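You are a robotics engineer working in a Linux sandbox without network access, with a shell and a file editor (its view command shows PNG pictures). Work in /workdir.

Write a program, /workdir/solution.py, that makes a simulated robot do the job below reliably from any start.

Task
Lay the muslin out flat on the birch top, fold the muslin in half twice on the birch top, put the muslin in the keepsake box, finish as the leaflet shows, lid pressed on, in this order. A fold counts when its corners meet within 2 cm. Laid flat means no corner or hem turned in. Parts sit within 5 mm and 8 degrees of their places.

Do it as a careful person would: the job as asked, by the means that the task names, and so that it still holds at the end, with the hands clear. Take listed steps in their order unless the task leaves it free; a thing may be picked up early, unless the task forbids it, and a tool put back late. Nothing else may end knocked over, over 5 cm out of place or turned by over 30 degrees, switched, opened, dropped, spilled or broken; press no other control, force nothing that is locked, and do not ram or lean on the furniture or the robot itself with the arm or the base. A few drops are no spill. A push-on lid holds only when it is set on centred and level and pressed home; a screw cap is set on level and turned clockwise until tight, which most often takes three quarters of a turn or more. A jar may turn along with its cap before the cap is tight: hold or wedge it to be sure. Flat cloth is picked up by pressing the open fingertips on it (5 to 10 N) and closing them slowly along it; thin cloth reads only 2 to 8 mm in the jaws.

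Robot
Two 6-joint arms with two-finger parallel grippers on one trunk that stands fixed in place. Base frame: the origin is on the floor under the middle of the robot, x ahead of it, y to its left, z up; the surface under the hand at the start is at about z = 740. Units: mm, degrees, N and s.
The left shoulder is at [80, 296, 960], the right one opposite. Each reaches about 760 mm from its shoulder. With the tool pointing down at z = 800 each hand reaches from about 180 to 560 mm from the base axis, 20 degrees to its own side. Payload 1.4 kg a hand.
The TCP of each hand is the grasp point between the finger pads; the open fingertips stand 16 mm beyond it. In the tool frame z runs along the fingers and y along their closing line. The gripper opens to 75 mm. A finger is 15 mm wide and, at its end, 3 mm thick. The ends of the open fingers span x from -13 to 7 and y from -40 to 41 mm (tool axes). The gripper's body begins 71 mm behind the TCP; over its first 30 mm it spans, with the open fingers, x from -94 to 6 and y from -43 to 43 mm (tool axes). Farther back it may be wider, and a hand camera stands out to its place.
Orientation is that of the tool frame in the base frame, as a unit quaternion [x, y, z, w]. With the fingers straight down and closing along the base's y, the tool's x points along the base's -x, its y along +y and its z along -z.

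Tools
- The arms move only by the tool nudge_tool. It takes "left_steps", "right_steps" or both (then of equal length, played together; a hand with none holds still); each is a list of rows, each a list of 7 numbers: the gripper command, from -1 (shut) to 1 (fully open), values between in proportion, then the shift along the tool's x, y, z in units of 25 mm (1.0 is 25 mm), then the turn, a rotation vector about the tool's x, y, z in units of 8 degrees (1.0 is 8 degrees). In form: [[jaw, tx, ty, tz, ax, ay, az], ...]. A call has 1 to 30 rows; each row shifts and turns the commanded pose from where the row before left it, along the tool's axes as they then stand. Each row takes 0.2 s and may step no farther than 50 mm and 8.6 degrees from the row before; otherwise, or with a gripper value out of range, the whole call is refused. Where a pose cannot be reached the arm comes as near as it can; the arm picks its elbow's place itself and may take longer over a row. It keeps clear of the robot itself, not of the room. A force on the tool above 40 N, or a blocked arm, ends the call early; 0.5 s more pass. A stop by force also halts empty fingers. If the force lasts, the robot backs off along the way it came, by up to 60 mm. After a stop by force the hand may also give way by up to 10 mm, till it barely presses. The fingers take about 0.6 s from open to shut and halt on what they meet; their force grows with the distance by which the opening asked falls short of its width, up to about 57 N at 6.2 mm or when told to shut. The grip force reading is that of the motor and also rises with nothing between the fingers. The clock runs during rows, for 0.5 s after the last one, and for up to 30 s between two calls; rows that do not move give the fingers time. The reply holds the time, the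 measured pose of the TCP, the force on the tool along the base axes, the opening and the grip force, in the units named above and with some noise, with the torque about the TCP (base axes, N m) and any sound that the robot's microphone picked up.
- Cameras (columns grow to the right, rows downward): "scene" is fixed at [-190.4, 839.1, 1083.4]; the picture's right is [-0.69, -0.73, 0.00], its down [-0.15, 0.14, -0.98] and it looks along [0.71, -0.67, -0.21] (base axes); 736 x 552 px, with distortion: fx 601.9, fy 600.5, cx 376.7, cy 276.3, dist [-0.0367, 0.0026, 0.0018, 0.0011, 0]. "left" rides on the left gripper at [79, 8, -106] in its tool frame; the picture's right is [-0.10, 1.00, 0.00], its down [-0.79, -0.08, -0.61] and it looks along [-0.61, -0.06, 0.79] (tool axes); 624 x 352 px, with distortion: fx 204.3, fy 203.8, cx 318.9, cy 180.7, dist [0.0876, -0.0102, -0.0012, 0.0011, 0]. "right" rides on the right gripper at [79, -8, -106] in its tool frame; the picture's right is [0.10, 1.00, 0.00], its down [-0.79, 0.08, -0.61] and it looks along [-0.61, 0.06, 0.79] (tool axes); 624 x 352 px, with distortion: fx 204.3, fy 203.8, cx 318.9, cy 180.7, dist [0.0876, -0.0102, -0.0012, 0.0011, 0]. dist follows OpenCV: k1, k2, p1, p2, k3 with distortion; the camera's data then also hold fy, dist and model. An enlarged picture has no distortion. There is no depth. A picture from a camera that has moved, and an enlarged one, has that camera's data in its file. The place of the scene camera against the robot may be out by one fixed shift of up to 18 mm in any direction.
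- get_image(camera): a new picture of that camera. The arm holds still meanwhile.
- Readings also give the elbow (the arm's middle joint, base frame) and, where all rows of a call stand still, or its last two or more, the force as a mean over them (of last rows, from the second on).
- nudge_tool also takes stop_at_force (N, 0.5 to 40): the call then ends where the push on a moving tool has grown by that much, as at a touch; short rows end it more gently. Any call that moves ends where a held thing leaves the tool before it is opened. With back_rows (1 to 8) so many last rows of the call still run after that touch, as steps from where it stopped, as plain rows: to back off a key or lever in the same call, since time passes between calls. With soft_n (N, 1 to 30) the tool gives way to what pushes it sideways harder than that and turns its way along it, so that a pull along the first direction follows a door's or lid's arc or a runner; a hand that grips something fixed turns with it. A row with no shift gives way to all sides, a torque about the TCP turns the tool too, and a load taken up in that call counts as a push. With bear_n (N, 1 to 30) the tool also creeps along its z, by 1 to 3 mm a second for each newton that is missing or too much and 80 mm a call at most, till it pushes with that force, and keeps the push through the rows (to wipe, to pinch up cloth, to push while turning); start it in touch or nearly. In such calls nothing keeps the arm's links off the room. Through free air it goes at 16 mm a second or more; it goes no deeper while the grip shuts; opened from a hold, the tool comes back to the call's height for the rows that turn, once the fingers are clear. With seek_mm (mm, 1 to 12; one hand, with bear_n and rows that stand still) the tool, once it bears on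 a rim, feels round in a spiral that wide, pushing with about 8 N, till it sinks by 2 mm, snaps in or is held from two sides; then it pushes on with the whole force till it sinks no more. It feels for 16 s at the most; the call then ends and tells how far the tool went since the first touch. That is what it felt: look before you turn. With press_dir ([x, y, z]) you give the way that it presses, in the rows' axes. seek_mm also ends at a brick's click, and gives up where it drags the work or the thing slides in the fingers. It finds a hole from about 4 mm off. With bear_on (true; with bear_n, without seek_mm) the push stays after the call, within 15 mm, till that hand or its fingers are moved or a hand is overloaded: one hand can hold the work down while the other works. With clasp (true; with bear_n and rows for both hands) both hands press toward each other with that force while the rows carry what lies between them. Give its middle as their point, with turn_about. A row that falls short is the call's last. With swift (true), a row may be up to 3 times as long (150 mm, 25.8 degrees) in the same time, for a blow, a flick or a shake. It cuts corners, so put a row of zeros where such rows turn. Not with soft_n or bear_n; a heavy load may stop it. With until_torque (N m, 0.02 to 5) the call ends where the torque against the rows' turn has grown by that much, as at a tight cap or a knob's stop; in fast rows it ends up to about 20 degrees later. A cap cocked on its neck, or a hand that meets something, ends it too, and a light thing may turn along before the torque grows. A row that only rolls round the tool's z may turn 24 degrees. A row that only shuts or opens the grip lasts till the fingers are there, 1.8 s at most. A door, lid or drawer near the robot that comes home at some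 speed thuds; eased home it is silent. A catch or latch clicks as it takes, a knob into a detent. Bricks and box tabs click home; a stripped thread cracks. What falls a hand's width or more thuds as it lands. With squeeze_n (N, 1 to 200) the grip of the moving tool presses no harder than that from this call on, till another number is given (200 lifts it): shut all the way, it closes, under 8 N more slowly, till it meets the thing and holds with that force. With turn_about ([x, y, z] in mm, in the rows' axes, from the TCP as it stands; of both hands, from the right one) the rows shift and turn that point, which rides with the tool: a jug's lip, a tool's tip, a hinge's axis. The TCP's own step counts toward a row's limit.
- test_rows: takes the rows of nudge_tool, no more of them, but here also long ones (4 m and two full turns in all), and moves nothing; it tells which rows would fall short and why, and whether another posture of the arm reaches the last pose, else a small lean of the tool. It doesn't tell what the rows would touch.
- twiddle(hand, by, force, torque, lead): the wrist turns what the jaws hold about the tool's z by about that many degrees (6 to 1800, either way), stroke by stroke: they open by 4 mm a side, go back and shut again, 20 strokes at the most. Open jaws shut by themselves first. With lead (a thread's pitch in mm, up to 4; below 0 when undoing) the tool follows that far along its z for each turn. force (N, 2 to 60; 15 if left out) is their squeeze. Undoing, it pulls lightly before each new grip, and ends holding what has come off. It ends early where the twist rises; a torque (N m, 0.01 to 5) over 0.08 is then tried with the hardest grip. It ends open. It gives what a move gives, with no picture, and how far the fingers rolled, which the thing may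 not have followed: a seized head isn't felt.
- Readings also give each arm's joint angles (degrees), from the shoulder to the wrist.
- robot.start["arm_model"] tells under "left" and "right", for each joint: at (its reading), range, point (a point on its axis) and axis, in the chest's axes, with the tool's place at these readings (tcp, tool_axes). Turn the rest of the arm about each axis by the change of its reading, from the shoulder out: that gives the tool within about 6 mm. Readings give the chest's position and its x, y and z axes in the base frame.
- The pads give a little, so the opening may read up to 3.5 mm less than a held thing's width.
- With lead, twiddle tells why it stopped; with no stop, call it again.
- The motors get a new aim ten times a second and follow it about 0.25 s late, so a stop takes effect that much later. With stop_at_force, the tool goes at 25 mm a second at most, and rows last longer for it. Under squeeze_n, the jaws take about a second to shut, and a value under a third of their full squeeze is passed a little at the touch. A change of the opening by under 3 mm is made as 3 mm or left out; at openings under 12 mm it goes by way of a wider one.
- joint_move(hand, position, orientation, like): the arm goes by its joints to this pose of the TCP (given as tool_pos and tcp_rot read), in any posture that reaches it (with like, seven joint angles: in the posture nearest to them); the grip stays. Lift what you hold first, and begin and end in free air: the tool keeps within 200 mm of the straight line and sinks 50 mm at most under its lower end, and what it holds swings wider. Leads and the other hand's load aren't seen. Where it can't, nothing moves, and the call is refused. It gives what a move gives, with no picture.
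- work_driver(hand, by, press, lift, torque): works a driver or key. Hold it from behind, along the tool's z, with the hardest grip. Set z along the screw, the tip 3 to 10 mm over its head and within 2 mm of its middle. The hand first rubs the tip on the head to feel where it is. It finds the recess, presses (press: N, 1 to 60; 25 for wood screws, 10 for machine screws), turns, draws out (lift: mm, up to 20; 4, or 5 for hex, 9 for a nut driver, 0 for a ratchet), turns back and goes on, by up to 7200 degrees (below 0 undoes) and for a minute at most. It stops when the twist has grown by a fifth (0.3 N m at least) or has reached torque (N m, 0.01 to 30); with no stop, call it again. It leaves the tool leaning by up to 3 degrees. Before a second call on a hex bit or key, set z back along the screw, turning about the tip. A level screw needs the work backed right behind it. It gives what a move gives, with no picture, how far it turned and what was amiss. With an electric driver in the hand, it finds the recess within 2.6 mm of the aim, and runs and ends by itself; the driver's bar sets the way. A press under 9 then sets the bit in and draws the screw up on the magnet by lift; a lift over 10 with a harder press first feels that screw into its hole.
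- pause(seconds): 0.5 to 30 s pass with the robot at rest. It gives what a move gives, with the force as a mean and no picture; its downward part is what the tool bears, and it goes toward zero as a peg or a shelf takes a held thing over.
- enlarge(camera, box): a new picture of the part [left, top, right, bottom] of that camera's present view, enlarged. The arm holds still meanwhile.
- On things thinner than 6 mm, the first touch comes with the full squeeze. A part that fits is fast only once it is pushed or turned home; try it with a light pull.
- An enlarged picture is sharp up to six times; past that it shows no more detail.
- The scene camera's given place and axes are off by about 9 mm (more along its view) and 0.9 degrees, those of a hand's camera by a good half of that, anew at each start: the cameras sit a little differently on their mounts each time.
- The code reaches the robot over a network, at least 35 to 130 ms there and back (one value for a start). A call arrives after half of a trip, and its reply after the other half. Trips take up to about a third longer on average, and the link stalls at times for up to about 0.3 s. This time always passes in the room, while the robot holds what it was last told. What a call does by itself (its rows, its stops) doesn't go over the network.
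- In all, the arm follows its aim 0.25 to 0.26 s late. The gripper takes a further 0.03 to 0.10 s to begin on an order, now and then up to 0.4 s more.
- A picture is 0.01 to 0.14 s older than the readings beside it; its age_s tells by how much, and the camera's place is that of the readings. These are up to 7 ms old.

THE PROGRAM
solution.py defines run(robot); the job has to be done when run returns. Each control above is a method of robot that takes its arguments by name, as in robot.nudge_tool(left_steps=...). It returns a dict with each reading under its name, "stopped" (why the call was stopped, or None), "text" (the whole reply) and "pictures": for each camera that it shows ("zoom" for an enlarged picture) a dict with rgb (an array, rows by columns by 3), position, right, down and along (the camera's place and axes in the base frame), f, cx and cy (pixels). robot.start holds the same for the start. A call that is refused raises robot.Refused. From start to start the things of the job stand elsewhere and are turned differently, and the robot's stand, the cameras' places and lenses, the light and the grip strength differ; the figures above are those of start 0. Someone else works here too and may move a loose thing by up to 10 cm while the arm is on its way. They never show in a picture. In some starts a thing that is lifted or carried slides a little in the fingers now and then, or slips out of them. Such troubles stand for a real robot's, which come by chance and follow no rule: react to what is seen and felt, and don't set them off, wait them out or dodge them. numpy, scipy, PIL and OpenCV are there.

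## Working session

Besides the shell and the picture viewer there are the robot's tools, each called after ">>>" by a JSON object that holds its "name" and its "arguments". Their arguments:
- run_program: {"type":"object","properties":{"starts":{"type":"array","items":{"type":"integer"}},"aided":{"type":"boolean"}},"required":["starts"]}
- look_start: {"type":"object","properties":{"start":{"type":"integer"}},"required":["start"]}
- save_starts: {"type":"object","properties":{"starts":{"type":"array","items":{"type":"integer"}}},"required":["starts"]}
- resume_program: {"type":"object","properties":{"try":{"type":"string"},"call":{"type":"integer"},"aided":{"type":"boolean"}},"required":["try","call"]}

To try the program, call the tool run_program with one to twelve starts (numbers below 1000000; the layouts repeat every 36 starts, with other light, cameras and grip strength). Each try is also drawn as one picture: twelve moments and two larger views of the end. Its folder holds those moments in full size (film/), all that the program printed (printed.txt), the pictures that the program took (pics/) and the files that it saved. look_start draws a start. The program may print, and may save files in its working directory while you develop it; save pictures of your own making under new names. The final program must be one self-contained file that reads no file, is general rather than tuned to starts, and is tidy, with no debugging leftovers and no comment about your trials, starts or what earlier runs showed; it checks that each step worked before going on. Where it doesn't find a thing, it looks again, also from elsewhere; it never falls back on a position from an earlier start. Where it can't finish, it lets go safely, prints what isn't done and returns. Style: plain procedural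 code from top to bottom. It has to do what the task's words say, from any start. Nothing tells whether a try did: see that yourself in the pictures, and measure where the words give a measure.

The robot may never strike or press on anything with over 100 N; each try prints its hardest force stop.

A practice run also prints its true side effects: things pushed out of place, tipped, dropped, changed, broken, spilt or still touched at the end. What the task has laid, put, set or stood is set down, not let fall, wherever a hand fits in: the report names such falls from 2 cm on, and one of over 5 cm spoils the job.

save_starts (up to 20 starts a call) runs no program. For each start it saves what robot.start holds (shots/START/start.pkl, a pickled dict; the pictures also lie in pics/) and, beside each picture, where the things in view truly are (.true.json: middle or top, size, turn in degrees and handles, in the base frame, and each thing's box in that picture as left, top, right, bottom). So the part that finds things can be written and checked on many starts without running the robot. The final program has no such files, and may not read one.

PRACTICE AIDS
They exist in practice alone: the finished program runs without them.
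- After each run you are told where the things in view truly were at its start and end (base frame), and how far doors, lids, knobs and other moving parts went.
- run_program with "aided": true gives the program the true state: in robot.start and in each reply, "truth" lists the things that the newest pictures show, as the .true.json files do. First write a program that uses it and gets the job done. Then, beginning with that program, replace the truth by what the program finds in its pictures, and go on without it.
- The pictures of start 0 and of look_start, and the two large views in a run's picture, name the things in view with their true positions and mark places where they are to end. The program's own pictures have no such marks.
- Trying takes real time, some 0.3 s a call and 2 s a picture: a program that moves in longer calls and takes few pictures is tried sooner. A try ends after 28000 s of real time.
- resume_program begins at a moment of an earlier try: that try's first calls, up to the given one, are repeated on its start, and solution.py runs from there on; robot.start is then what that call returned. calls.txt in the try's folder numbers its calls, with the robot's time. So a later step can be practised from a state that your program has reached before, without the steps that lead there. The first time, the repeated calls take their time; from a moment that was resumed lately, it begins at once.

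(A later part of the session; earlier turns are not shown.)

>>> {"name": "run_program", "arguments": {"starts": [23,26,7,5,33,34,35,8], "aided": true}}

```text
start 23: the program ran to its end; ended at 741 s after 765 calls; force stops 1, the hardest at 40 N; side effects: none; picture: runs/072_start23/film.png
truly, at the start (base frame, mm): muslin middle [514.0, 36.0, 760.0], its own corners [[420.0, 51.0, 746.0], [469.0, -14.0, 741.0], [594.0, -5.0, 742.0], [529.0, 127.0, 740.0]], 23% lying open; birch top top [536.0, -5.0, 740.0], turned -90.0 degrees; keepsake box inside top [375.0, 315.0, 744.0], turned -90.0 degrees; little tray middle [560.0, -224.0, 756.0], turned -92.0 degrees; tooth tin middle [559.0, -388.0, 758.0], turned -82.0 degrees; toy brick middle [362.0, -454.0, 756.0], turned 43.0 degrees; keepsake lid middle [371.0, -279.0, 769.0], turned -82.0 degrees; keepsake box middle [375.0, 315.0, 775.0], turned -90.0 degrees; lid board middle [422.0, -297.0, 743.0], turned -82.0 degrees
truly, at the end (base frame, mm): muslin middle [572.0, 84.0, 759.0], its own corners [[464.0, 93.0, 741.0], [554.0, 16.0, 743.0], [661.0, 62.0, 742.0], [567.0, 174.0, 741.0]], 23% lying open; birch top top [536.0, -5.0, 740.0], turned -90.0 degrees; keepsake lid middle [374.0, 319.0, 818.0], turned -90.0 degrees; room light switch middle [300.0, -483.0, 1150.0], slid to -0.0 (shut 0.0, open 4.0); keepsake box middle [374.0, 319.0, 775.0], turned -89.0 degrees; lid board middle [422.0, -297.0, 743.0], turned -82.0 degrees
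truly, parts that move: room light switch slides from 0 (shut) to 4 (open) mm: -0 at the start, -0 to -0 on the way, -0 at the end

start 26: the program ran to its end; ended at 556 s after 538 calls; force stops 1, the hardest at 40 N; side effects: none; picture: runs/072_start26/film.png
truly, at the start (base frame, mm): muslin middle [486.0, 31.0, 763.0], its own corners [[399.0, 41.0, 744.0], [445.0, -4.0, 741.0], [539.0, -44.0, 748.0], [494.0, 129.0, 743.0]], 21% lying open; birch top top [536.0, -5.0, 740.0], turned -90.0 degrees; keepsake box inside top [375.0, 315.0, 744.0], turned -90.0 degrees; little tray middle [599.0, -212.0, 755.0], turned 87.0 degrees; tooth tin middle [599.0, -374.0, 757.0], turned -76.0 degrees; toy brick middle [502.0, -390.0, 758.0], turned -15.0 degrees; keepsake lid middle [388.0, -153.0, 769.0], turned 66.0 degrees; keepsake box middle [375.0, 315.0, 775.0], turned -90.0 degrees; lid board middle [433.0, -262.0, 743.0], turned -90.0 degrees; pink baby t-shirt middle [741.0, 88.0, 770.0], its own corners (two of the hem, then the upper outer ends) [[681.0, 52.0, 742.0], [722.0, 73.0, 741.0], [817.0, 38.0, 744.0], [698.0, 179.0, 741.0]], the middle of its top edge [816.0, 132.0, 749.0], 24% lying open
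truly, at the end (base frame, mm): muslin middle [574.0, 93.0, 757.0], its own corners [[493.0, 58.0, 746.0], [541.0, 8.0, 741.0], [645.0, 96.0, 752.0], [537.0, 135.0, 741.0]], 20% lying open; birch top top [536.0, -5.0, 740.0], turned -90.0 degrees; keepsake lid middle [377.0, 321.0, 818.0], turned 91.0 degrees; keepsake box middle [377.0, 321.0, 775.0], turned -89.0 degrees; lid board middle [433.0, -262.0, 743.0], turned -90.0 degrees

start 7: the program ran to its end; ended at 653 s after 619 calls; force stops 1, the hardest at 40 N; side effects: none; picture: runs/072_start7/film.png
truly, at the start (base frame, mm): muslin middle [476.0, -52.0, 760.0], its own corners [[388.0, -30.0, 741.0], [432.0, -102.0, 741.0], [533.0, -80.0, 741.0], [506.0, 37.0, 740.0]], 22% lying open; birch top top [536.0, -105.0, 740.0], turned -90.0 degrees; keepsake box inside top [375.0, 215.0, 744.0], turned -90.0 degrees; little tray middle [584.0, -333.0, 756.0], turned -93.0 degrees; tooth tin middle [572.0, -475.0, 758.0], turned -93.0 degrees; toy brick middle [423.0, -502.0, 756.0], turned 139.0 degrees; keepsake lid middle [383.0, -271.0, 769.0], turned 11.0 degrees; keepsake box middle [375.0, 215.0, 775.0], turned -90.0 degrees; lid board middle [456.0, -358.0, 743.0], turned -93.0 degrees
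truly, at the end (base frame, mm): muslin middle [571.0, -13.0, 755.0], its own corners [[464.0, 44.0, 741.0], [533.0, -103.0, 746.0], [648.0, -49.0, 742.0], [562.0, 82.0, 741.0]], 30% lying open; birch top top [536.0, -105.0, 740.0], turned -90.0 degrees; keepsake lid middle [381.0, 220.0, 825.0], turned 1.0 degrees; keepsake box middle [377.0, 221.0, 775.0], turned -89.0 degrees; lid board middle [456.0, -358.0, 743.0], turned -93.0 degrees; leaflet middle [749.0, 370.0, 873.0], turned -90.0 degrees
EXC RuntimeError: the lid is not in its place

start 5: the program ran to its end; ended at 658 s after 655 calls; force stops 0; side effects: none; picture: runs/072_start5/film.png
truly, at the start (base frame, mm): muslin middle [499.0, -53.0, 762.0], its own corners [[408.0, -51.0, 745.0], [457.0, -103.0, 741.0], [556.0, -121.0, 747.0], [508.0, 37.0, 741.0]], 21% lying open; birch top top [536.0, -105.0, 740.0], turned -90.0 degrees; keepsake box inside top [375.0, 215.0, 744.0], turned -90.0 degrees; little tray middle [582.0, -334.0, 756.0], turned -92.0 degrees; tooth tin middle [530.0, -485.0, 758.0], turned 79.0 degrees; toy brick middle [609.0, -488.0, 758.0], turned 168.0 degrees; keepsake lid middle [389.0, -266.0, 769.0], turned 14.0 degrees; keepsake box middle [375.0, 215.0, 775.0], turned -90.0 degrees; lid board middle [455.0, -361.0, 743.0], turned -92.0 degrees
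truly, at the end (base frame, mm): muslin middle [581.0, -12.0, 757.0], its own corners [[492.0, -16.0, 741.0], [547.0, -64.0, 742.0], [668.0, -42.0, 767.0], [558.0, 86.0, 741.0]], 22% lying open; birch top top [536.0, -105.0, 740.0], turned -90.0 degrees; keepsake lid middle [377.0, 220.0, 818.0], turned 1.0 degrees; keepsake box middle [377.0, 220.0, 775.0], turned -89.0 degrees; lid board middle [455.0, -360.0, 743.0], turned -92.0 degrees

start 33: the program ran to its end; ended at 521 s after 505 calls; force stops 1, the hardest at 40 N; side effects: none; picture: runs/072_start33/film.png
truly, at the start (base frame, mm): muslin middle [388.0, 41.0, 758.0], its own corners [[286.0, 65.0, 744.0], [332.0, -32.0, 741.0], [446.0, -41.0, 742.0], [432.0, 124.0, 741.0]], 27% lying open; birch top top [436.0, -5.0, 740.0], turned -90.0 degrees; keepsake box inside top [275.0, 315.0, 744.0], turned -90.0 degrees; little tray middle [465.0, -157.0, 756.0], turned -91.0 degrees; tooth tin middle [466.0, -319.0, 758.0], turned -78.0 degrees; toy brick middle [326.0, -409.0, 756.0], turned -111.0 degrees; keepsake lid middle [266.0, -228.0, 769.0], turned -173.0 degrees; keepsake box middle [275.0, 315.0, 775.0], turned -90.0 degrees; lid board middle [338.0, -264.0, 743.0], turned -90.0 degrees; pink baby t-shirt middle [641.0, 88.0, 770.0], its own corners (two of the hem, then the upper outer ends) [[581.0, 52.0, 742.0], [622.0, 73.0, 741.0], [717.0, 38.0, 744.0], [598.0, 179.0, 741.0]], the middle of its top edge [716.0, 132.0, 749.0], 24% lying open; leaflet middle [641.0, -280.0, 873.0], turned -90.0 degrees; leaflet middle [649.0, 470.0, 873.0], turned -90.0 degrees
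truly, at the end (base frame, mm): muslin middle [426.0, 324.0, 762.0], its own corners [[386.0, 321.0, 769.0], [391.0, 279.0, 764.0], [404.0, 181.0, 741.0], [488.0, 255.0, 741.0]], 27% lying open; birch top top [436.0, -5.0, 740.0], turned -90.0 degrees; keepsake lid middle [279.0, 323.0, 819.0], turned -179.0 degrees; keepsake box middle [278.0, 322.0, 775.0], turned -89.0 degrees; lid board middle [338.0, -264.0, 743.0], turned -90.0 degrees; leaflet middle [641.0, -280.0, 873.0], turned -90.0 degrees; leaflet middle [649.0, 470.0, 873.0], turned -90.0 degrees
truly, parts that move: room light switch slides from 0 (shut) to 4 (open) mm: -0 at the start, -0 to -0 on the way, -0 at the end; pink kit box left side turns from 90 (shut) to 0 (open) degrees: -0 at the start, -0 to -0 on the way, -0 at the end; pink kit box left front ear turns from 90 (shut) to 0 (open) degrees: -0 at the start, -0 to -0 on the way, -0 at the end; pink kit box left back ear turns from 90 (shut) to 0 (open) degrees: 0 at the start, 0 to 0 on the way, 0 at the end; pink kit box front wall turns from 90 (shut) to 0 (open) degrees: -0 at the start, -0 to -0 on the way, -0 at the end; pink kit box back wall turns from 90 (shut) to 0 (open) degrees: -0 at the start, -0 to -0 on the way, -0 at the end; pink kit box left lid wing turns from 90 (shut) to 0 (open) degrees: 0 at the start, 0 to 0 on the way, 0 at the end; pink kit box inner wall turns from 90 (shut) to 0 (open) degrees: -0 at the start, -0 to -0 on the way, -0 at the end

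start 34: the program ran to its end; ended at 611 s after 601 calls; force stops 1, the hardest at 40 N; side effects: none; picture: runs/072_start34/film.png
truly, at the start (base frame, mm): muslin middle [390.0, 26.0, 761.0], its own corners [[302.0, 54.0, 744.0], [347.0, -12.0, 741.0], [471.0, -22.0, 742.0], [399.0, 136.0, 741.0]], 24% lying open; birch top top [436.0, -5.0, 740.0], turned -90.0 degrees; keepsake box inside top [275.0, 315.0, 744.0], turned -90.0 degrees; little tray middle [492.0, -262.0, 756.0], turned -91.0 degrees; tooth tin middle [492.0, -417.0, 758.0], turned -119.0 degrees; toy brick middle [387.0, -440.0, 756.0], turned -176.0 degrees; keepsake lid middle [321.0, -204.0, 769.0], turned 84.0 degrees; room light switch middle [200.0, -483.0, 1150.0], slid to -0.0 (shut 0.0, open 4.0); lid board middle [366.0, -292.0, 743.0], turned -91.0 degrees; keepsake box middle [275.0, 315.0, 775.0], turned -90.0 degrees; leaflet middle [649.0, -275.0, 873.0], turned -90.0 degrees; pink baby t-shirt middle [641.0, 88.0, 770.0], its own corners (two of the hem, then the upper outer ends) [[581.0, 52.0, 742.0], [622.0, 73.0, 741.0], [717.0, 38.0, 744.0], [598.0, 179.0, 741.0]], the middle of its top edge [716.0, 132.0, 749.0], 24% lying open
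truly, at the end (base frame, mm): muslin middle [424.0, 335.0, 769.0], its own corners [[338.0, 404.0, 809.0], [397.0, 284.0, 745.0], [482.0, 201.0, 744.0], [470.0, 338.0, 743.0]], 27% lying open; birch top top [436.0, -5.0, 740.0], turned -90.0 degrees; keepsake lid middle [271.0, 317.0, 818.0], turned 91.0 degrees; keepsake box middle [271.0, 317.0, 775.0], turned -89.0 degrees; lid board middle [366.0, -292.0, 743.0], turned -91.0 degrees; room light switch middle [200.0, -483.0, 1150.0], slid to -0.0 (shut 0.0, open 4.0); leaflet middle [649.0, -275.0, 873.0], turned -90.0 degrees; leaflet middle [649.0, 470.0, 873.0], turned -90.0 degrees
truly, parts that move: room light switch slides from 0 (shut) to 4 (open) mm: -0 at the start, -0 to -0 on the way, -0 at the end

start 35: the program ran to its end; ended at 672 s after 671 calls; force stops 0; side effects: none; picture: runs/072_start35/film.png
truly, at the start (base frame, mm): muslin middle [454.0, 30.0, 763.0], its own corners [[376.0, 71.0, 746.0], [406.0, -23.0, 741.0], [516.0, -47.0, 756.0], [452.0, 115.0, 752.0]], 20% lying open; birch top top [536.0, -5.0, 740.0], turned -90.0 degrees; keepsake box inside top [375.0, 315.0, 744.0], turned -90.0 degrees; little tray middle [566.0, -232.0, 756.0], turned -89.0 degrees; tooth tin middle [583.0, -402.0, 758.0], turned -150.0 degrees; toy brick middle [373.0, -413.0, 756.0], turned 175.0 degrees; keepsake lid middle [392.0, -242.0, 769.0], turned -89.0 degrees; room light switch middle [300.0, -483.0, 1150.0], slid to -0.0 (shut 0.0, open 4.0); keepsake box middle [375.0, 315.0, 775.0], turned -90.0 degrees; lid board middle [441.0, -266.0, 743.0], turned -89.0 degrees
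truly, at the end (base frame, mm): muslin middle [581.0, 97.0, 755.0], its own corners [[481.0, 100.0, 741.0], [541.0, 7.0, 741.0], [640.0, 77.0, 741.0], [577.0, 193.0, 741.0]], 25% lying open; birch top top [536.0, -5.0, 740.0], turned -90.0 degrees; keepsake lid middle [371.0, 318.0, 818.0], turned -88.0 degrees; keepsake box middle [371.0, 318.0, 775.0], turned -89.0 degrees; room light switch middle [300.0, -483.0, 1150.0], slid to -0.0 (shut 0.0, open 4.0); lid board middle [441.0, -266.0, 743.0], turned -89.0 degrees
truly, parts that move: room light switch slides from 0 (shut) to 4 (open) mm: -0 at the start, -0 to -0 on the way, -0 at the end; pink kit box lid flap turns from 90 (shut) to 0 (open) degrees: 0 at the start, 0 to 0 on the way, 0 at the end

start 8: the program ran to its end; ended at 602 s after 617 calls; force stops 0; side effects: none; picture: runs/072_start8/film.png
truly, at the start (base frame, mm): muslin middle [442.0, 42.0, 759.0], its own corners [[354.0, 62.0, 745.0], [389.0, 0.0, 741.0], [499.0, -11.0, 741.0], [450.0, 140.0, 741.0]], 22% lying open; birch top top [536.0, -5.0, 740.0], turned -90.0 degrees; keepsake box inside top [375.0, 315.0, 744.0], turned -90.0 degrees; little tray middle [590.0, -187.0, 756.0], turned 88.0 degrees; tooth tin middle [554.0, -401.0, 758.0], turned -119.0 degrees; toy brick middle [599.0, -337.0, 758.0], turned -117.0 degrees; keepsake lid middle [413.0, -205.0, 769.0], turned 0.0 degrees; keepsake box middle [375.0, 315.0, 775.0], turned -90.0 degrees; lid board middle [461.0, -268.0, 743.0], turned -91.0 degrees
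truly, at the end (base frame, mm): muslin middle [569.0, 80.0, 757.0], its own corners [[481.0, 121.0, 741.0], [539.0, 4.0, 741.0], [630.0, 61.0, 741.0], [514.0, 145.0, 749.0]], 25% lying open; birch top top [536.0, -5.0, 740.0], turned -90.0 degrees; keepsake lid middle [363.0, 317.0, 818.0], turned -1.0 degrees; keepsake box middle [363.0, 317.0, 775.0], turned -91.0 degrees; room light switch middle [300.0, -483.0, 1150.0], slid to -0.0 (shut 0.0, open 4.0); lid board middle [461.0, -268.0, 743.0], turned -91.0 degrees
truly, parts that move: room light switch slides from 0 (shut) to 4 (open) mm: -0 at the start, -0 to -0 on the way, -0 at the end
```

```bash
cd /workdir && for s in 23 26 7 5 33 34 35 8; do echo == $s; grep -h '!!\|PACKED\|False\|pressed' runs/072_start$s/out.txt | grep -v 'recognise\|held' | cut -c1-150; grep -h 'lowered' runs/072_start$s/out.txt | awk '{printf "%.1f ", $4}'; echo; done
```

```text
== 23
[62 t88]   take right lid False 53.0 0
[98 t119]   !! nudge_tool ['stopped in row 1 (right hand): the force on the tool passed its limit at 40 N (the readings are from after the stop); the 
[259 t277]     PACKED tray [70.  0. 11.] -90.0 0 [776.0, 796.0] box [378.0, 318.0, 775.0] -90.0
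[353 t371]     PACKED tin [69.  0. 17.] -35.0 0 [780.0, 805.0] box [378.0, 318.0, 775.0] -90.0
[445 t464]     PACKED brick [67. 81. 17.] 90.0 0 [780.0, 804.0] box [379.0, 319.0, 775.0] -90.0
[589 t591]   pack -> False ['lid']
[690 t676]   pack -> False ['lid']
[756 t731]   !! nudge_tool ['heard: snap'] ['g', 'pack', 'insert', 'lower', 'move'] ('left', array([  4. ,  27.8, 109.8,  41.4,  -1.1,   1.1]), array(
[757 t732]    pressed [ 1.3 -5.5 23.4] [0.1, -2.0, 13.0]
[764 t739]     PACKED lid [ 0.  0. 43.] -90.0 0 [794.0, 841.0] box [374.0, 319.0, 775.0] -89.0
-1.5 -1.2 4.4 12.7 12.4 12.4 12.8 12.5 11.8 13.0 -3.5 
== 26
[230 t253]     PACKED tray [70.  2. 11.] 90.0 0 [776.0, 796.0] box [376.0, 318.0, 775.0] -90.0
[324 t346]     PACKED tin [73.  0. 17.] -27.0 0 [780.0, 805.0] box [376.0, 318.0, 775.0] -90.0
[360 t383]   !! nudge_tool ['stopped in row 1 (right hand): the force on the tool passed its limit at 40 N (the readings are from after the stop); the
[373 t401]   take left brick False 51.2 [-1.2 -0.8 25.6]
[373 t401]   pack -> False ['brick']
[443 t464]     PACKED brick [67. 82. 17.] -89.0 0 [780.0, 804.0] box [376.0, 320.0, 775.0] -89.0
[530 t546]   !! nudge_tool ['heard: snap'] ['g', 'pack', 'press_home', 'shift', 'move'] ('left', array([  3.3,  27.2, 109.9,  40.5,  -0.2,   3.3]), ar
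[530 t547]    pressed [ 0.6  0.8 20.2] [0.0, 0.1, 12.7]
[537 t555]     PACKED lid [ 0.  0. 43.] 91.0 0 [794.0, 841.0] box [377.0, 321.0, 775.0] -89.0
-2.7 4.0 16.4 4.5 -1.6 
== 7
[240 t264]     PACKED tray [69.  2. 11.] -90.0 0 [776.0, 796.0] box [378.0, 217.0, 775.0] -90.0
[326 t352]     PACKED tin [68.  3. 17.] -63.0 0 [780.0, 805.0] box [378.0, 217.0, 775.0] -90.0
[415 t442]     PACKED brick [69. 81. 17.] 91.0 0 [780.0, 804.0] box [378.0, 220.0, 775.0] -89.0
[532 t547]   !! nudge_tool ['stopped in row 2 (left hand): the force on the tool passed its limit at 40 N (the readings are from after the stop); the 
[532 t548]    pressed [0. 0. 0.] [0.4, -0.7, 2.2]
[539 t557]     PACKED lid [ 4. -1. 50.] 1.0 4 [793.0, 857.0] box [377.0, 221.0, 775.0] -89.0
[539 t557]   pack -> False ['lid']
[559 t581]   take left lid False 75.0 [ 0.5 -1.1 41.5]
[559 t581]   pack -> False ['lid']
[579 t605]   take left lid False 75.0 [ 0.5 -1.1 41.5]
[579 t605]   pack -> False ['lid']
[599 t629]   take left lid False 75.0 [ 0.5 -1.1 41.5]
[599 t629]   pack -> False ['lid']
[619 t653]   take left lid False 75.0 [ 0.5 -1.1 41.5]
[619 t653]   pack -> False ['lid']
-1.7 0.7 4.6 11.9 3.8 
== 5
[237 t258]     PACKED tray [69.  2. 11.] -90.0 0 [776.0, 796.0] box [377.0, 217.0, 775.0] -90.0
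[323 t347]     PACKED tin [67.  2. 17.] 63.0 0 [780.0, 805.0] box [377.0, 217.0, 775.0] -90.0
[383 t414]   take left brick False 50.7 [ 1.3  0.3 28.2]
[383 t414]   pack -> False ['brick']
[445 t473]     PACKED brick [72. 82. 17.] -89.0 0 [780.0, 804.0] box [377.0, 219.0, 775.0] -89.0
[592 t601]   pack -> False ['lid']
[647 t647]   !! nudge_tool ['heard: snap'] ['g', 'pack', 'press_home', 'shift', 'move'] ('left', array([-13.3,  32.2, 105.1,  43.1,  -1.4, -15.7]), ar
[647 t648]    pressed [ 0.4  2.7 29.1] [-3.2, 1.0, 14.5]
[654 t656]     PACKED lid [ 0.  0. 43.] 1.0 0 [794.0, 841.0] box [377.0, 220.0, 775.0] -89.0
-2.1 0.3 5.4 12.0 11.8 11.9 -2.8 
== 33
[234 t255]     PACKED tray [70.  1. 11.] -90.0 0 [776.0, 796.0] box [277.0, 319.0, 775.0] -90.0
[323 t342]     PACKED tin [68.  1. 17.] -48.0 0 [780.0, 805.0] box [277.0, 319.0, 775.0] -90.0
[357 t375]   !! nudge_tool ['stopped in row 1 (right hand): the force on the tool passed its limit at 40 N (the readings are from after the stop); the
[408 t427]     PACKED brick [66. 81. 17.] -89.0 0 [780.0, 804.0] box [278.0, 322.0, 775.0] -89.0
[494 t508]   !! nudge_tool ['heard: snap'] ['g', 'pack', 'insert', 'lower', 'move'] ('left', array([  3.5,   9.7, 131.8,  38.2,  -1. ,   4.9]), array(
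[497 t511]    pressed [-0.1  4.5 17.4] [-0.1, 0.0, 16.6]
[498 t511]   !! nudge_tool ['heard: pop'] ['put_in_place', 'g', 'pack', 'release', 'grip'] ('left', array([  3.5,  10.6, 132.6,  36.3,  -0.8,   4.7]),
[504 t520]     PACKED lid [ 1.  1. 44.] -179.0 0 [795.0, 843.0] box [278.0, 322.0, 775.0] -89.0
-1.4 -1.4 4.7 -2.7 
== 34
[227 t250]     PACKED tray [70.  0. 11.] -90.0 0 [776.0, 796.0] box [273.0, 317.0, 775.0] -90.0
[309 t334]     PACKED tin [71.  0. 17.] -120.0 0 [780.0, 805.0] box [273.0, 317.0, 775.0] -90.0
[391 t419]     PACKED brick [67. 80. 17.] -90.0 0 [780.0, 804.0] box [274.0, 318.0, 775.0] -90.0
[431 t456]   !! nudge_tool ['stopped in row 1 (right hand): the force on the tool passed its limit at 40 N (the readings are from after the stop); the
[526 t542]   pack -> False ['lid']
[588 t597]   !! nudge_tool ['heard: snap'] ['g', 'pack', 'insert', 'lower', 'move'] ('left', array([  6.1,   2.5, 138.4,  32.6,   3.8,   2.7]), array(
[593 t602]    pressed [-5.1  1.4 22. ] [-4.0, -1.0, 25.3]
[600 t610]     PACKED lid [ 0.  0. 43.] 91.0 0 [794.0, 842.0] box [271.0, 317.0, 775.0] -89.0
-1.5 -0.1 3.6 13.5 13.1 13.1 4.9 -3.4 
== 35
[238 t257]     PACKED tray [70.  0. 11.] -90.0 0 [776.0, 796.0] box [377.0, 318.0, 775.0] -90.0
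[334 t351]     PACKED tin [73.  1. 17.] -104.0 0 [780.0, 805.0] box [377.0, 318.0, 775.0] -90.0
[419 t438]     PACKED brick [68. 81. 17.] -89.0 0 [780.0, 804.0] box [378.0, 319.0, 775.0] -89.0
[557 t562]   pack -> False ['lid']
[585 t591]   pack -> False ['lid']
[613 t619]   pack -> False ['lid']
[663 t662]   !! nudge_tool ['heard: snap'] ['g', 'pack', 'press_home', 'shift', 'move'] ('left', array([  3.1,  27.2, 110.2,  41.5,   0.5,   0. ]), ar
[663 t663]    pressed [-0.4  2.  20.9] [2.2, 0.0, 12.7]
[670 t671]     PACKED lid [ 0.  0. 43.] -88.0 0 [794.0, 841.0] box [371.0, 318.0, 775.0] -89.0
-1.3 3.8 3.9 12.4 4.1 12.2 -2.0 
== 8
[232 t248]     PACKED tray [71.  0. 11.] 90.0 0 [776.0, 796.0] box [376.0, 318.0, 775.0] -90.0
[330 t340]     PACKED tin [69.  0. 17.] -74.0 0 [780.0, 805.0] box [376.0, 318.0, 775.0] -90.0
[420 t428]     PACKED brick [68. 81. 17.] -89.0 0 [780.0, 804.0] box [377.0, 320.0, 775.0] -89.0
[560 t550]   pack -> False ['lid']
[608 t592]   !! nudge_tool ['heard: snap'] ['g', 'pack', 'insert', 'lower', 'move'] ('left', array([  2.8,  28.1, 109.7,  43.8,  -0.8,   2.3]), array(
[609 t593]    pressed [-1.7 -1.  20.9] [-0.5, -1.1, 12.8]
[616 t601]     PACKED lid [ 0.  0. 43.] -1.0 0 [794.0, 841.0] box [363.0, 317.0, 775.0] -91.0
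-1.0 -0.8 4.2 13.0 13.1 4.1 -2.4 
```

```bash
cd /workdir && for s in 7 23; do echo == $s; awk '/DONE brick/{f=1} f' runs/072_start$s/out.txt | grep -v 'File\|  plan\|recognise box' | cut -c1-150 | head -52; done
```

```text
== 7
[416 t444] DONE brick
[420 t448]   recognise lid True 0.82 ([140, 140], [145, 140], 0.19) err [-2.1 -1.2 -1.6] yaw 0.0 tilt 1/0
[434 t461]   take right lid True 26.5 [-1.6  0.1 41.2]
[454 t482]   set_down -> True ['right', 'lid']
[463 t493]   recognise lid True 0.87 ([121, 126], [122, 126], -0.11) err [-1.4 -0.3  2.5] yaw -0.2 tilt 1/0
[477 t506]   take left lid True 26.5 [-0.3 -0.2 41.7]
[479 t507]     held True ([65], [65], -0.0) [ 0.3 -0.9 41.8]
[479 t507]     box ([60], [60], 0.29) [379.7 222.4 740.7]
[485 t513]     held True ([58], [58], -0.0) [ 0.2 -1.  41.9]
[485 t513]     box ([1], [2], -0.02) [379.7 222.4 740.7]
[485 t513]    off [-3.7 -1.5 26.7] [0.2 0.2 0.3]
[488 t515]     held True ([57], [57], 0.0) [ 0.1 -1.2 41.9]
[488 t515]     box ([2], [2], -0.07) [379.7 222.4 740.7]
[488 t515]    off [ 1.6  1.1 30.1] [ 0.  -0.4  0.1]
[491 t517]     held True ([57], [57], 0.0) [-0.1 -1.2 41.8]
[491 t517]     box ([2], [3], -0.01) [379.7 222.4 740.7]
[491 t517]    off [ 0.3 -0.1 30.5] [-0.2 -0.2 -0. ]
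[500 t524]    lowered 11.922083751191053 [ 0.3 -0.1 11.9]
[501 t524]     truth lid [ 2.  2. 58.] 0.0 0 [809.0, 858.0] box [378.0, 220.0, 775.0] -89.0
[505 t527]     held True ([57], [57], -0.0) [ 0.3 -1.  41.9]
[505 t527]     box ([1], [4], -0.0) [379.7 222.4 740.7]
[505 t527]    off [-2.7 -1.4 29.8] [0.1 0.4 0.6]
[508 t529]     held True ([57], [57], -0.0) [ 0.8 -1.6 41.9]
[508 t529]     box ([1], [3], -0.06) [379.7 222.4 740.7]
[508 t529]    off [-1.1 -0.7 29.6] [ 0.   0.2 -0.1]
[511 t530]     held True ([57], [57], 0.01) [ 0.5 -1.1 41.5]
[511 t530]     box ([1], [3], -0.03) [379.7 222.4 740.7]
[511 t530]    off [ 1.1  0.1 29.7] [ 0.1 -0.3 -0. ]
[524 t541]    lowered 3.8017914085917255 [ 2.  -0.6  3.8]
[525 t541]     truth lid [ 4.  1. 50.] 1.0 4 [793.0, 857.0] box [377.0, 220.0, 775.0] -89.0
[532 t547]   !! nudge_tool ['stopped in row 2 (left hand): the force on the tool passed its limit at 40 N (the readings are from after the stop); the 
[532 t548]    pressed [0. 0. 0.] [0.4, -0.7, 2.2]
[539 t557]    seated? ([123, 118], [125, 121], 0.04) (array([ 1.5, -0.7,  3.1]), array([-0.1,  4.9,  0.9]))
[539 t557]     PACKED lid [ 4. -1. 50.] 1.0 4 [793.0, 857.0] box [377.0, 221.0, 775.0] -89.0
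[539 t557]   pack -> False ['lid']
[543 t562]   recognise lid False 0.5 ([123, 118], [125, 121], 0.04) err [-1.4  1.4 -1. ] yaw -0.6 tilt 5/4
[547 t567]   recognise lid False 0.26 ([123, 118], [125, 121], 0.04) err [-1.4  1.4 -1. ] yaw -0.6 tilt 5/4
[551 t571]   recognise lid False 0.54 ([10, 18], [14, 23], -0.0) err [-1.4  1.4 -1. ] yaw -0.6 tilt 5/4
[555 t576]   recognise lid False 0.46 ([10, 18], [14, 23], -0.0) err [-1.4  1.4 -1. ] yaw -0.6 tilt 5/4
[559 t581]   recognise lid False 0.48 ([10, 18], [14, 23], -0.0) err [-1.4  1.4 -1. ] yaw -0.6 tilt 5/4
[559 t581]   take left lid False 75.0 [ 0.5 -1.1 41.5]
[559 t581]   pack -> False ['lid']
[563 t586]   recognise lid False 0.5 ([10, 18], [14, 23], -0.0) err [-1.4  1.4 -1. ] yaw -0.6 tilt 5/4
[567 t591]   recognise lid False 0.26 ([10, 18], [14, 23], -0.0) err [-1.4  1.4 -1. ] yaw -0.6 tilt 5/4
[571 t595]   recognise lid False 0.54 ([13, 22], [16, 26], -0.0) err [-1.4  1.4 -1. ] yaw -0.6 tilt 5/4
[575 t600]   recognise lid False 0.46 ([13, 22], [16, 26], -0.0) err [-1.4  1.4 -1. ] yaw -0.6 tilt 5/4
[579 t605]   recognise lid False 0.48 ([13, 22], [16, 26], -0.0) err [-1.4  1.4 -1. ] yaw -0.6 tilt 5/4
[579 t605]   take left lid False 75.0 [ 0.5 -1.1 41.5]
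[579 t605]   pack -> False ['lid']
[583 t610]   recognise lid False 0.49 ([13, 22], [16, 26], -0.0) err [-1.4  1.4 -1. ] yaw -0.6 tilt 5/4
[587 t614]   recognise lid False 0.26 ([13, 22], [16, 26], -0.0) err [-1.4  1.4 -1. ] yaw -0.6 tilt 5/4
[591 t619]   recognise lid False 0.54 ([11, 17], [14, 19], -0.0) err [-1.4  1.4 -1. ] yaw -0.6 tilt 5/4
== 23
[446 t466] DONE brick
[450 t469]   recognise lid True 0.83 ([125, 121], [130, 122], 0.11) err [-2.2 -1.5 -1. ] yaw 0.4 tilt 2/2
[467 t484]   take right lid True 26.7 [-0.8 -1.3 42.1]
[491 t508]   set_down -> True ['right', 'lid']
[500 t519]   recognise lid True 0.91 ([130, 146], [130, 147], -0.19) err [-1.4  1.6  2.1] yaw 0.1 tilt 1/0
[514 t531]   take left lid True 26.7 [-0.7  0.  42. ]
[516 t532]     held True ([78], [79], 0.01) [-0.7 -0.7 41.3]
[516 t532]     box ([26], [41], 0.13) [378.9 323.7 740.5]
[522 t539]     held True ([73], [74], -0.01) [-0.3  0.1 41.7]
[522 t539]     box ([1], [1], -0.03) [378.9 323.7 740.5]
[522 t539]    off [-5.1 -0.7 25.1] [-0.2  0.5  0.6]
[525 t541]     held True ([72], [73], -0.0) [-0.6  0.  41.7]
[525 t541]     box ([1], [1], 0.03) [378.9 323.7 740.5]
[525 t541]    off [ 0.7  0.1 29.6] [ 0.1 -0.4 -0.2]
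[534 t548]    lowered 12.722870731461512 [ 1.3 -0.4 12.7]
[535 t548]     truth lid [ 3.  3. 58.] -90.0 0 [810.0, 857.0] box [379.0, 319.0, 775.0] -90.0
[539 t551]     held True ([72], [73], 0.0) [-0.1  0.2 41.4]
[539 t551]     box ([0], [1], -0.02) [378.9 323.7 740.5]
[539 t551]    off [-3.3 -1.6 29.7] [-0.1  0.8  0.5]
[542 t552]     held True ([72], [73], -0.0) [ 0.4  0.2 41.6]
[542 t552]     box ([1], [1], 0.04) [378.9 323.7 740.5]
[542 t552]    off [ 0.1 -1.1 29.2] [0.  0.  0.1]
[544 t553]     held True ([72], [73], -0.0) [ 0.1  0.1 41.7]
[544 t553]     box ([1], [1], 0.01) [378.9 323.7 740.5]
[544 t553]    off [ 0.4 -0.5 29.2] [-0.  -0.   0.2]
[554 t561]    lowered 12.386300846063136 [ 1.4 -0.4 12.4]
[555 t561]     truth lid [ 4.  3. 58.] -90.0 0 [810.0, 857.0] box [378.0, 319.0, 775.0] -89.0
[559 t564]     held True ([72], [73], 0.0) [ 0.4 -0.1 41.7]
[559 t564]     box ([0], [2], -0.0) [378.9 323.7 740.5]
[559 t564]    off [-3.3 -1.3 28.3] [-0.2  0.7  0.7]
[562 t565]     held True ([71], [72], 0.0) [ 0.9  0.4 41.6]
[562 t565]     box ([1], [1], 0.04) [378.9 323.7 740.5]
[562 t565]    off [-1.   0.  30.3] [-0.   0.1 -0. ]
[572 t573]    lowered 12.375791342473235 [ 0.6  0.  12.4]
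[573 t573]     truth lid [ 3.  3. 58.] -90.0 0 [810.0, 857.0] box [378.0, 319.0, 775.0] -89.0
[589 t591]   set_down -> True ['left', 'lid']
[589 t591]   pack -> False ['lid']
[597 t601]   recognise lid True 0.9 ([130, 147], [130, 147], -0.19) err [-0.9  2.2  2.3] yaw -0.2 tilt 1/0
[611 t614]   take left lid True 26.7 [-1.4 -1.1 42.7]
[613 t615]     held True ([78], [79], -0.0) [-0.9 -0.1 42.8]
[613 t615]     box ([42], [42], 0.15) [376.3 323.7 740.8]
[619 t622]     held True ([70], [71], -0.0) [-0.9  0.4 42.9]
[619 t622]     box ([1], [1], -0.04) [376.3 323.7 740.8]
[619 t622]    off [-3.4 -2.3 29. ] [-0.1 -0.4  0.4]
[622 t623]     held True ([70], [71], -0.0) [-0.7  0.5 43. ]
[622 t623]     box ([0], [0], 0.0) [376.3 323.7 740.8]
[622 t623]    off [ 2.2  0.4 31.4] [-0.1 -0.6 -0.1]
[625 t625]     held True ([71], [72], 0.01) [-0.8  0.3 42.6]
[625 t625]     box ([1], [1], 0.04) [376.3 323.7 740.8]
[625 t625]    off [ 1.2  0.3 30.2] [ 0.  -0.2 -0.2]
[633 t631]    lowered 12.787742489975585 [ 0.5 -0.1 12.8]
[634 t631]     truth lid [ 3.  2. 58.] -90.0 0 [810.0, 857.0] box [376.0, 319.0, 775.0] -90.0
```

```bash
cd /workdir && grep -h '!! nudge' runs/072_start{23,26,33,34}/out.txt | grep -v snap | cut -c1-12,130-420; for s in 23:55:100 26:335:380; do IFS=: read n a b <<< "$s"; awk -v a=$a -v b=$b '{c=substr($1,2)+0; if (c>=a && c<=b) print}' runs/072_start$n/out.txt | cut -c1-170; done; cat dev/dbg.py
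```

```text
[98 t119]   after the stop); the commanded pose is now the measured one'] ['bring', 'g', 'set_down', 'release', 'grip'] ('right', array([  9. ,  25. , 131.4,  22.9,  -1.4,  21.3]), array([  9.3,  21.3,   0. , 129.4,  27.2,  88.3,  22. ]))
[360 t383]   after the stop); the commanded pose is now the measured one'] ['bring', 'g', 'set_down', 'release', 'grip'] ('right', array([43.2, 63.1, 65.4, 59.5, -3.8,  8. ]), array([42.8, 61.9,  0. , 63.4, 62.1, 85.7,  7.8]))
[357 t375]   after the stop); the commanded pose is now the measured one'] ['bring', 'g', 'set_down', 'release', 'grip'] ('right', array([49.8, 53.1, 80.7, 49.1,  4.2, 18.1]), array([49.6, 52.3,  0. , 80.2, 50.8, 94.2, 17.5]))
[498 t511]  36.3,  -0.8,   4.7]), array([ -4. ,   8.1,   0. , 130.3,  41.5,  91.8,  -4.7]))
[431 t456]   after the stop); the commanded pose is now the measured one'] ['bring', 'g', 'set_down', 'release', 'grip'] ('right', array([48. , 51.8, 85.3, 45.1,  5.8, 15.8]), array([47.8, 48.2,  0. , 83.3, 48.1, 90.8, 15.4]))
[56 t81]   recognise brick True 0.95 ([17, 14], [37, 26], -0.1) err [-0.6 -2.4 -1.2] yaw 1.9 tilt 7/10
[60 t86]   recognise lid True 0.97 ([126, 130], [130, 131], 0.17) err [-2.1 -1.7 -1.8] yaw 0.5 tilt 1/0
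[60 t86]    plan right lid [ 368.9 -280.6  786.7] [9. 0. 0.] (27.5, 53.5) err [-2.1 -1.7 -1.8] yaw 0.5 tilt 1/0 ([126, 130], [130, 131], 0.17)
[62 t88]   take right lid False 53.0 0
[66 t92]   recognise lid True 0.95 ([131, 142], [134, 143], 0.09) err [-1.3 -2.3 -1.9] yaw 0.6 tilt 1/0
[66 t92]    plan right lid [ 396.7 -294.2  786.6] [-6.  0.  0.] (27.5, 53.5) err [-1.3 -2.3 -1.9] yaw 0.6 tilt 1/0 ([131, 142], [134, 143], 0.09)
[68 t95]    plan right lid [ 396.4 -294.8  786.7] [-7.  0.  0.] (27.5, 53.5) err [-1.6 -2.8 -1.8] yaw 0.4 tilt 1/0 ([131, 142, 76], [134, 143, 77], 0.07)
[80 t104]   take right lid True 26.7 [-0.8 -0.7 42.5]
[98 t119]   !! nudge_tool ['stopped in row 1 (right hand): the force on the tool passed its limit at 40 N (the readings are from after the stop); the commanded pose is no
[100 t123]   set_down -> True ['right', 'lid']
[344 t367]   take right brick True 24.0 [-1.2 -0.8 25.6]
[360 t383]   !! nudge_tool ['stopped in row 1 (right hand): the force on the tool passed its limit at 40 N (the readings are from after the stop); the commanded pose is n
[362 t387]   set_down -> True ['right', 'brick']
[367 t393]   recognise box True 0.86 ([138, 135], [138, 136], 0.01) err [-1.2  1.8  0.2] yaw 0.4 tilt 0/0
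[371 t398]   recognise brick True 1.0 ([31, 22], [56, 42], -0.3) err [-0.8  0.2  2.8] yaw -0.7 tilt 1/0
[371 t398]    plan left brick [350.2   2.2 771.8] [30.  0.  0.] (25, 51) err [-0.8  0.2  2.8] yaw -0.7 tilt 1/0 ([31, 22], [56, 42], -0.3)
[373 t401]   take left brick False 51.2 [-1.2 -0.8 25.6]
[373 t401]   pack -> False ['brick']
[377 t406]   recognise box True 0.86 ([134, 135], [137, 135], 0.07) err [-1.6  1.8  0.2] yaw 0.4 tilt 0/0


# ================= development layer
import pickle, time, traceback
np.set_printoptions(precision=1, suppress=True, linewidth=220)
DBG = {'views': [], 'calls': 0, 'truth': {}, 'marks': {}}
def say(*a):
    if 'out' not in DBG: DBG['out'] = open('out.txt', 'w')
    print(f"[{DBG['calls']} t{STATE['reply']['time_s']:.0f}]", *a, file=DBG['out'], flush=True)
def callers(): return [f.name for f in traceback.extract_stack() if f.name not in ('<module>', 'run', 'main', 'call', 'callers', 'as_view', 'picture', '<listcomp>', 'play')][-5:]
class Proxy:
    def __init__(self, robot): self.robot = robot; self.start = robot.start; self.Refused = robot.Refused; self.note(robot.start)
    def note(self, r):
        if 'truth' in r: DBG['truth'].update({t['name']: t for t in r['truth']})
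    def __getattr__(self, name):
        def call(**k):
            try: r = getattr(self.robot, name)(**k)
            except self.Refused as e: say('  REFUSED', name, str(e)[:200], callers()); raise
            DBG['calls'] += 1; self.note(r)
            if name in ('nudge_tool', 'joint_move', 'pause'):
                odd = [l[:230] for l in r['text'].split('\n') if not l.startswith(('left_', 'right_', 'chest', 'time_s', 'truth', 'head', 'stops so far')) and 'joints allow' not in l]
                if odd: say('  !!', name, odd, callers(), *[(h, joints(h, AIM[h]), np.array(r[h + '_joint angles'])) for h in HANDS if h + '_steps' in k])
            return r
        return call
_as_view = as_view
def as_view(hand, shot):
    v = _as_view(hand, shot)
    DBG['views'].append(dict({k: w for k, w in v.items() if k != 'rgb'}, png=cv2.imencode('.png', shot['rgb'])[1], gain=BALANCE[hand], call=DBG['calls'],
        tag=callers(), truth=dict(DBG['truth']), things=dict(THINGS), jaw=JAW.get(hand), t=STATE['reply']['time_s']))
    return v
def muslin(tag=''):
    m = DBG['truth'].get('muslin', {})
    say(tag, 'muslin', ' '.join(f'({c[0]:.0f},{c[1]:.0f},{c[2] - 740:.0f})' for c in m.get('own_corners', [])), m.get('lies_open'), m.get('top_z'), {k: v for k, v in m.items() if 'fold' in k})
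    return np.array(m.get('own_corners'))
def state(hand, tag=''):
    r = STATE['reply']; say(' ', tag, hand, where(hand)[0], 'aim', aimed(hand)[0], 'F', r.get(hand + '_mean force', r[hand + '_wrist_force']), 'w', opening(hand), r[hand + '_grip_force'])
def mark(name):
    DBG['marks'][name] = pickle.dumps(dict(call=DBG['calls'], AIM=AIM, JAW=JAW, ERROR=ERROR, THINGS=THINGS, BALANCE=BALANCE, MOUNT=MOUNT, STATE={k: v for k, v in STATE.items() if k not in ('robot', 'reply')})); say('MARK', name)
def restore(robot, blob):
    d = pickle.loads(blob); STATE.update(robot=robot, reply=robot.start)
    for k in ('AIM', 'JAW', 'ERROR', 'THINGS', 'BALANCE', 'MOUNT', 'STATE'): globals()[k].update(d[k])
def run(robot):
    t = time.time()
    try: main(Proxy(robot))
    except Exception: say(traceback.format_exc()); print('EXC', traceback.format_exc().split('\n')[-2])
    finally:
        say('end; real', round(time.time() - t))
        pickle.dump(dict(views=DBG['views'], error=ERROR, things=THINGS, mount=MOUNT, marks=DBG['marks'], state={k: v for k, v in STATE.items() if k not in ('robot', 'reply')}, extra=DBG.get('extra')), open('log.pkl', 'wb'))
```

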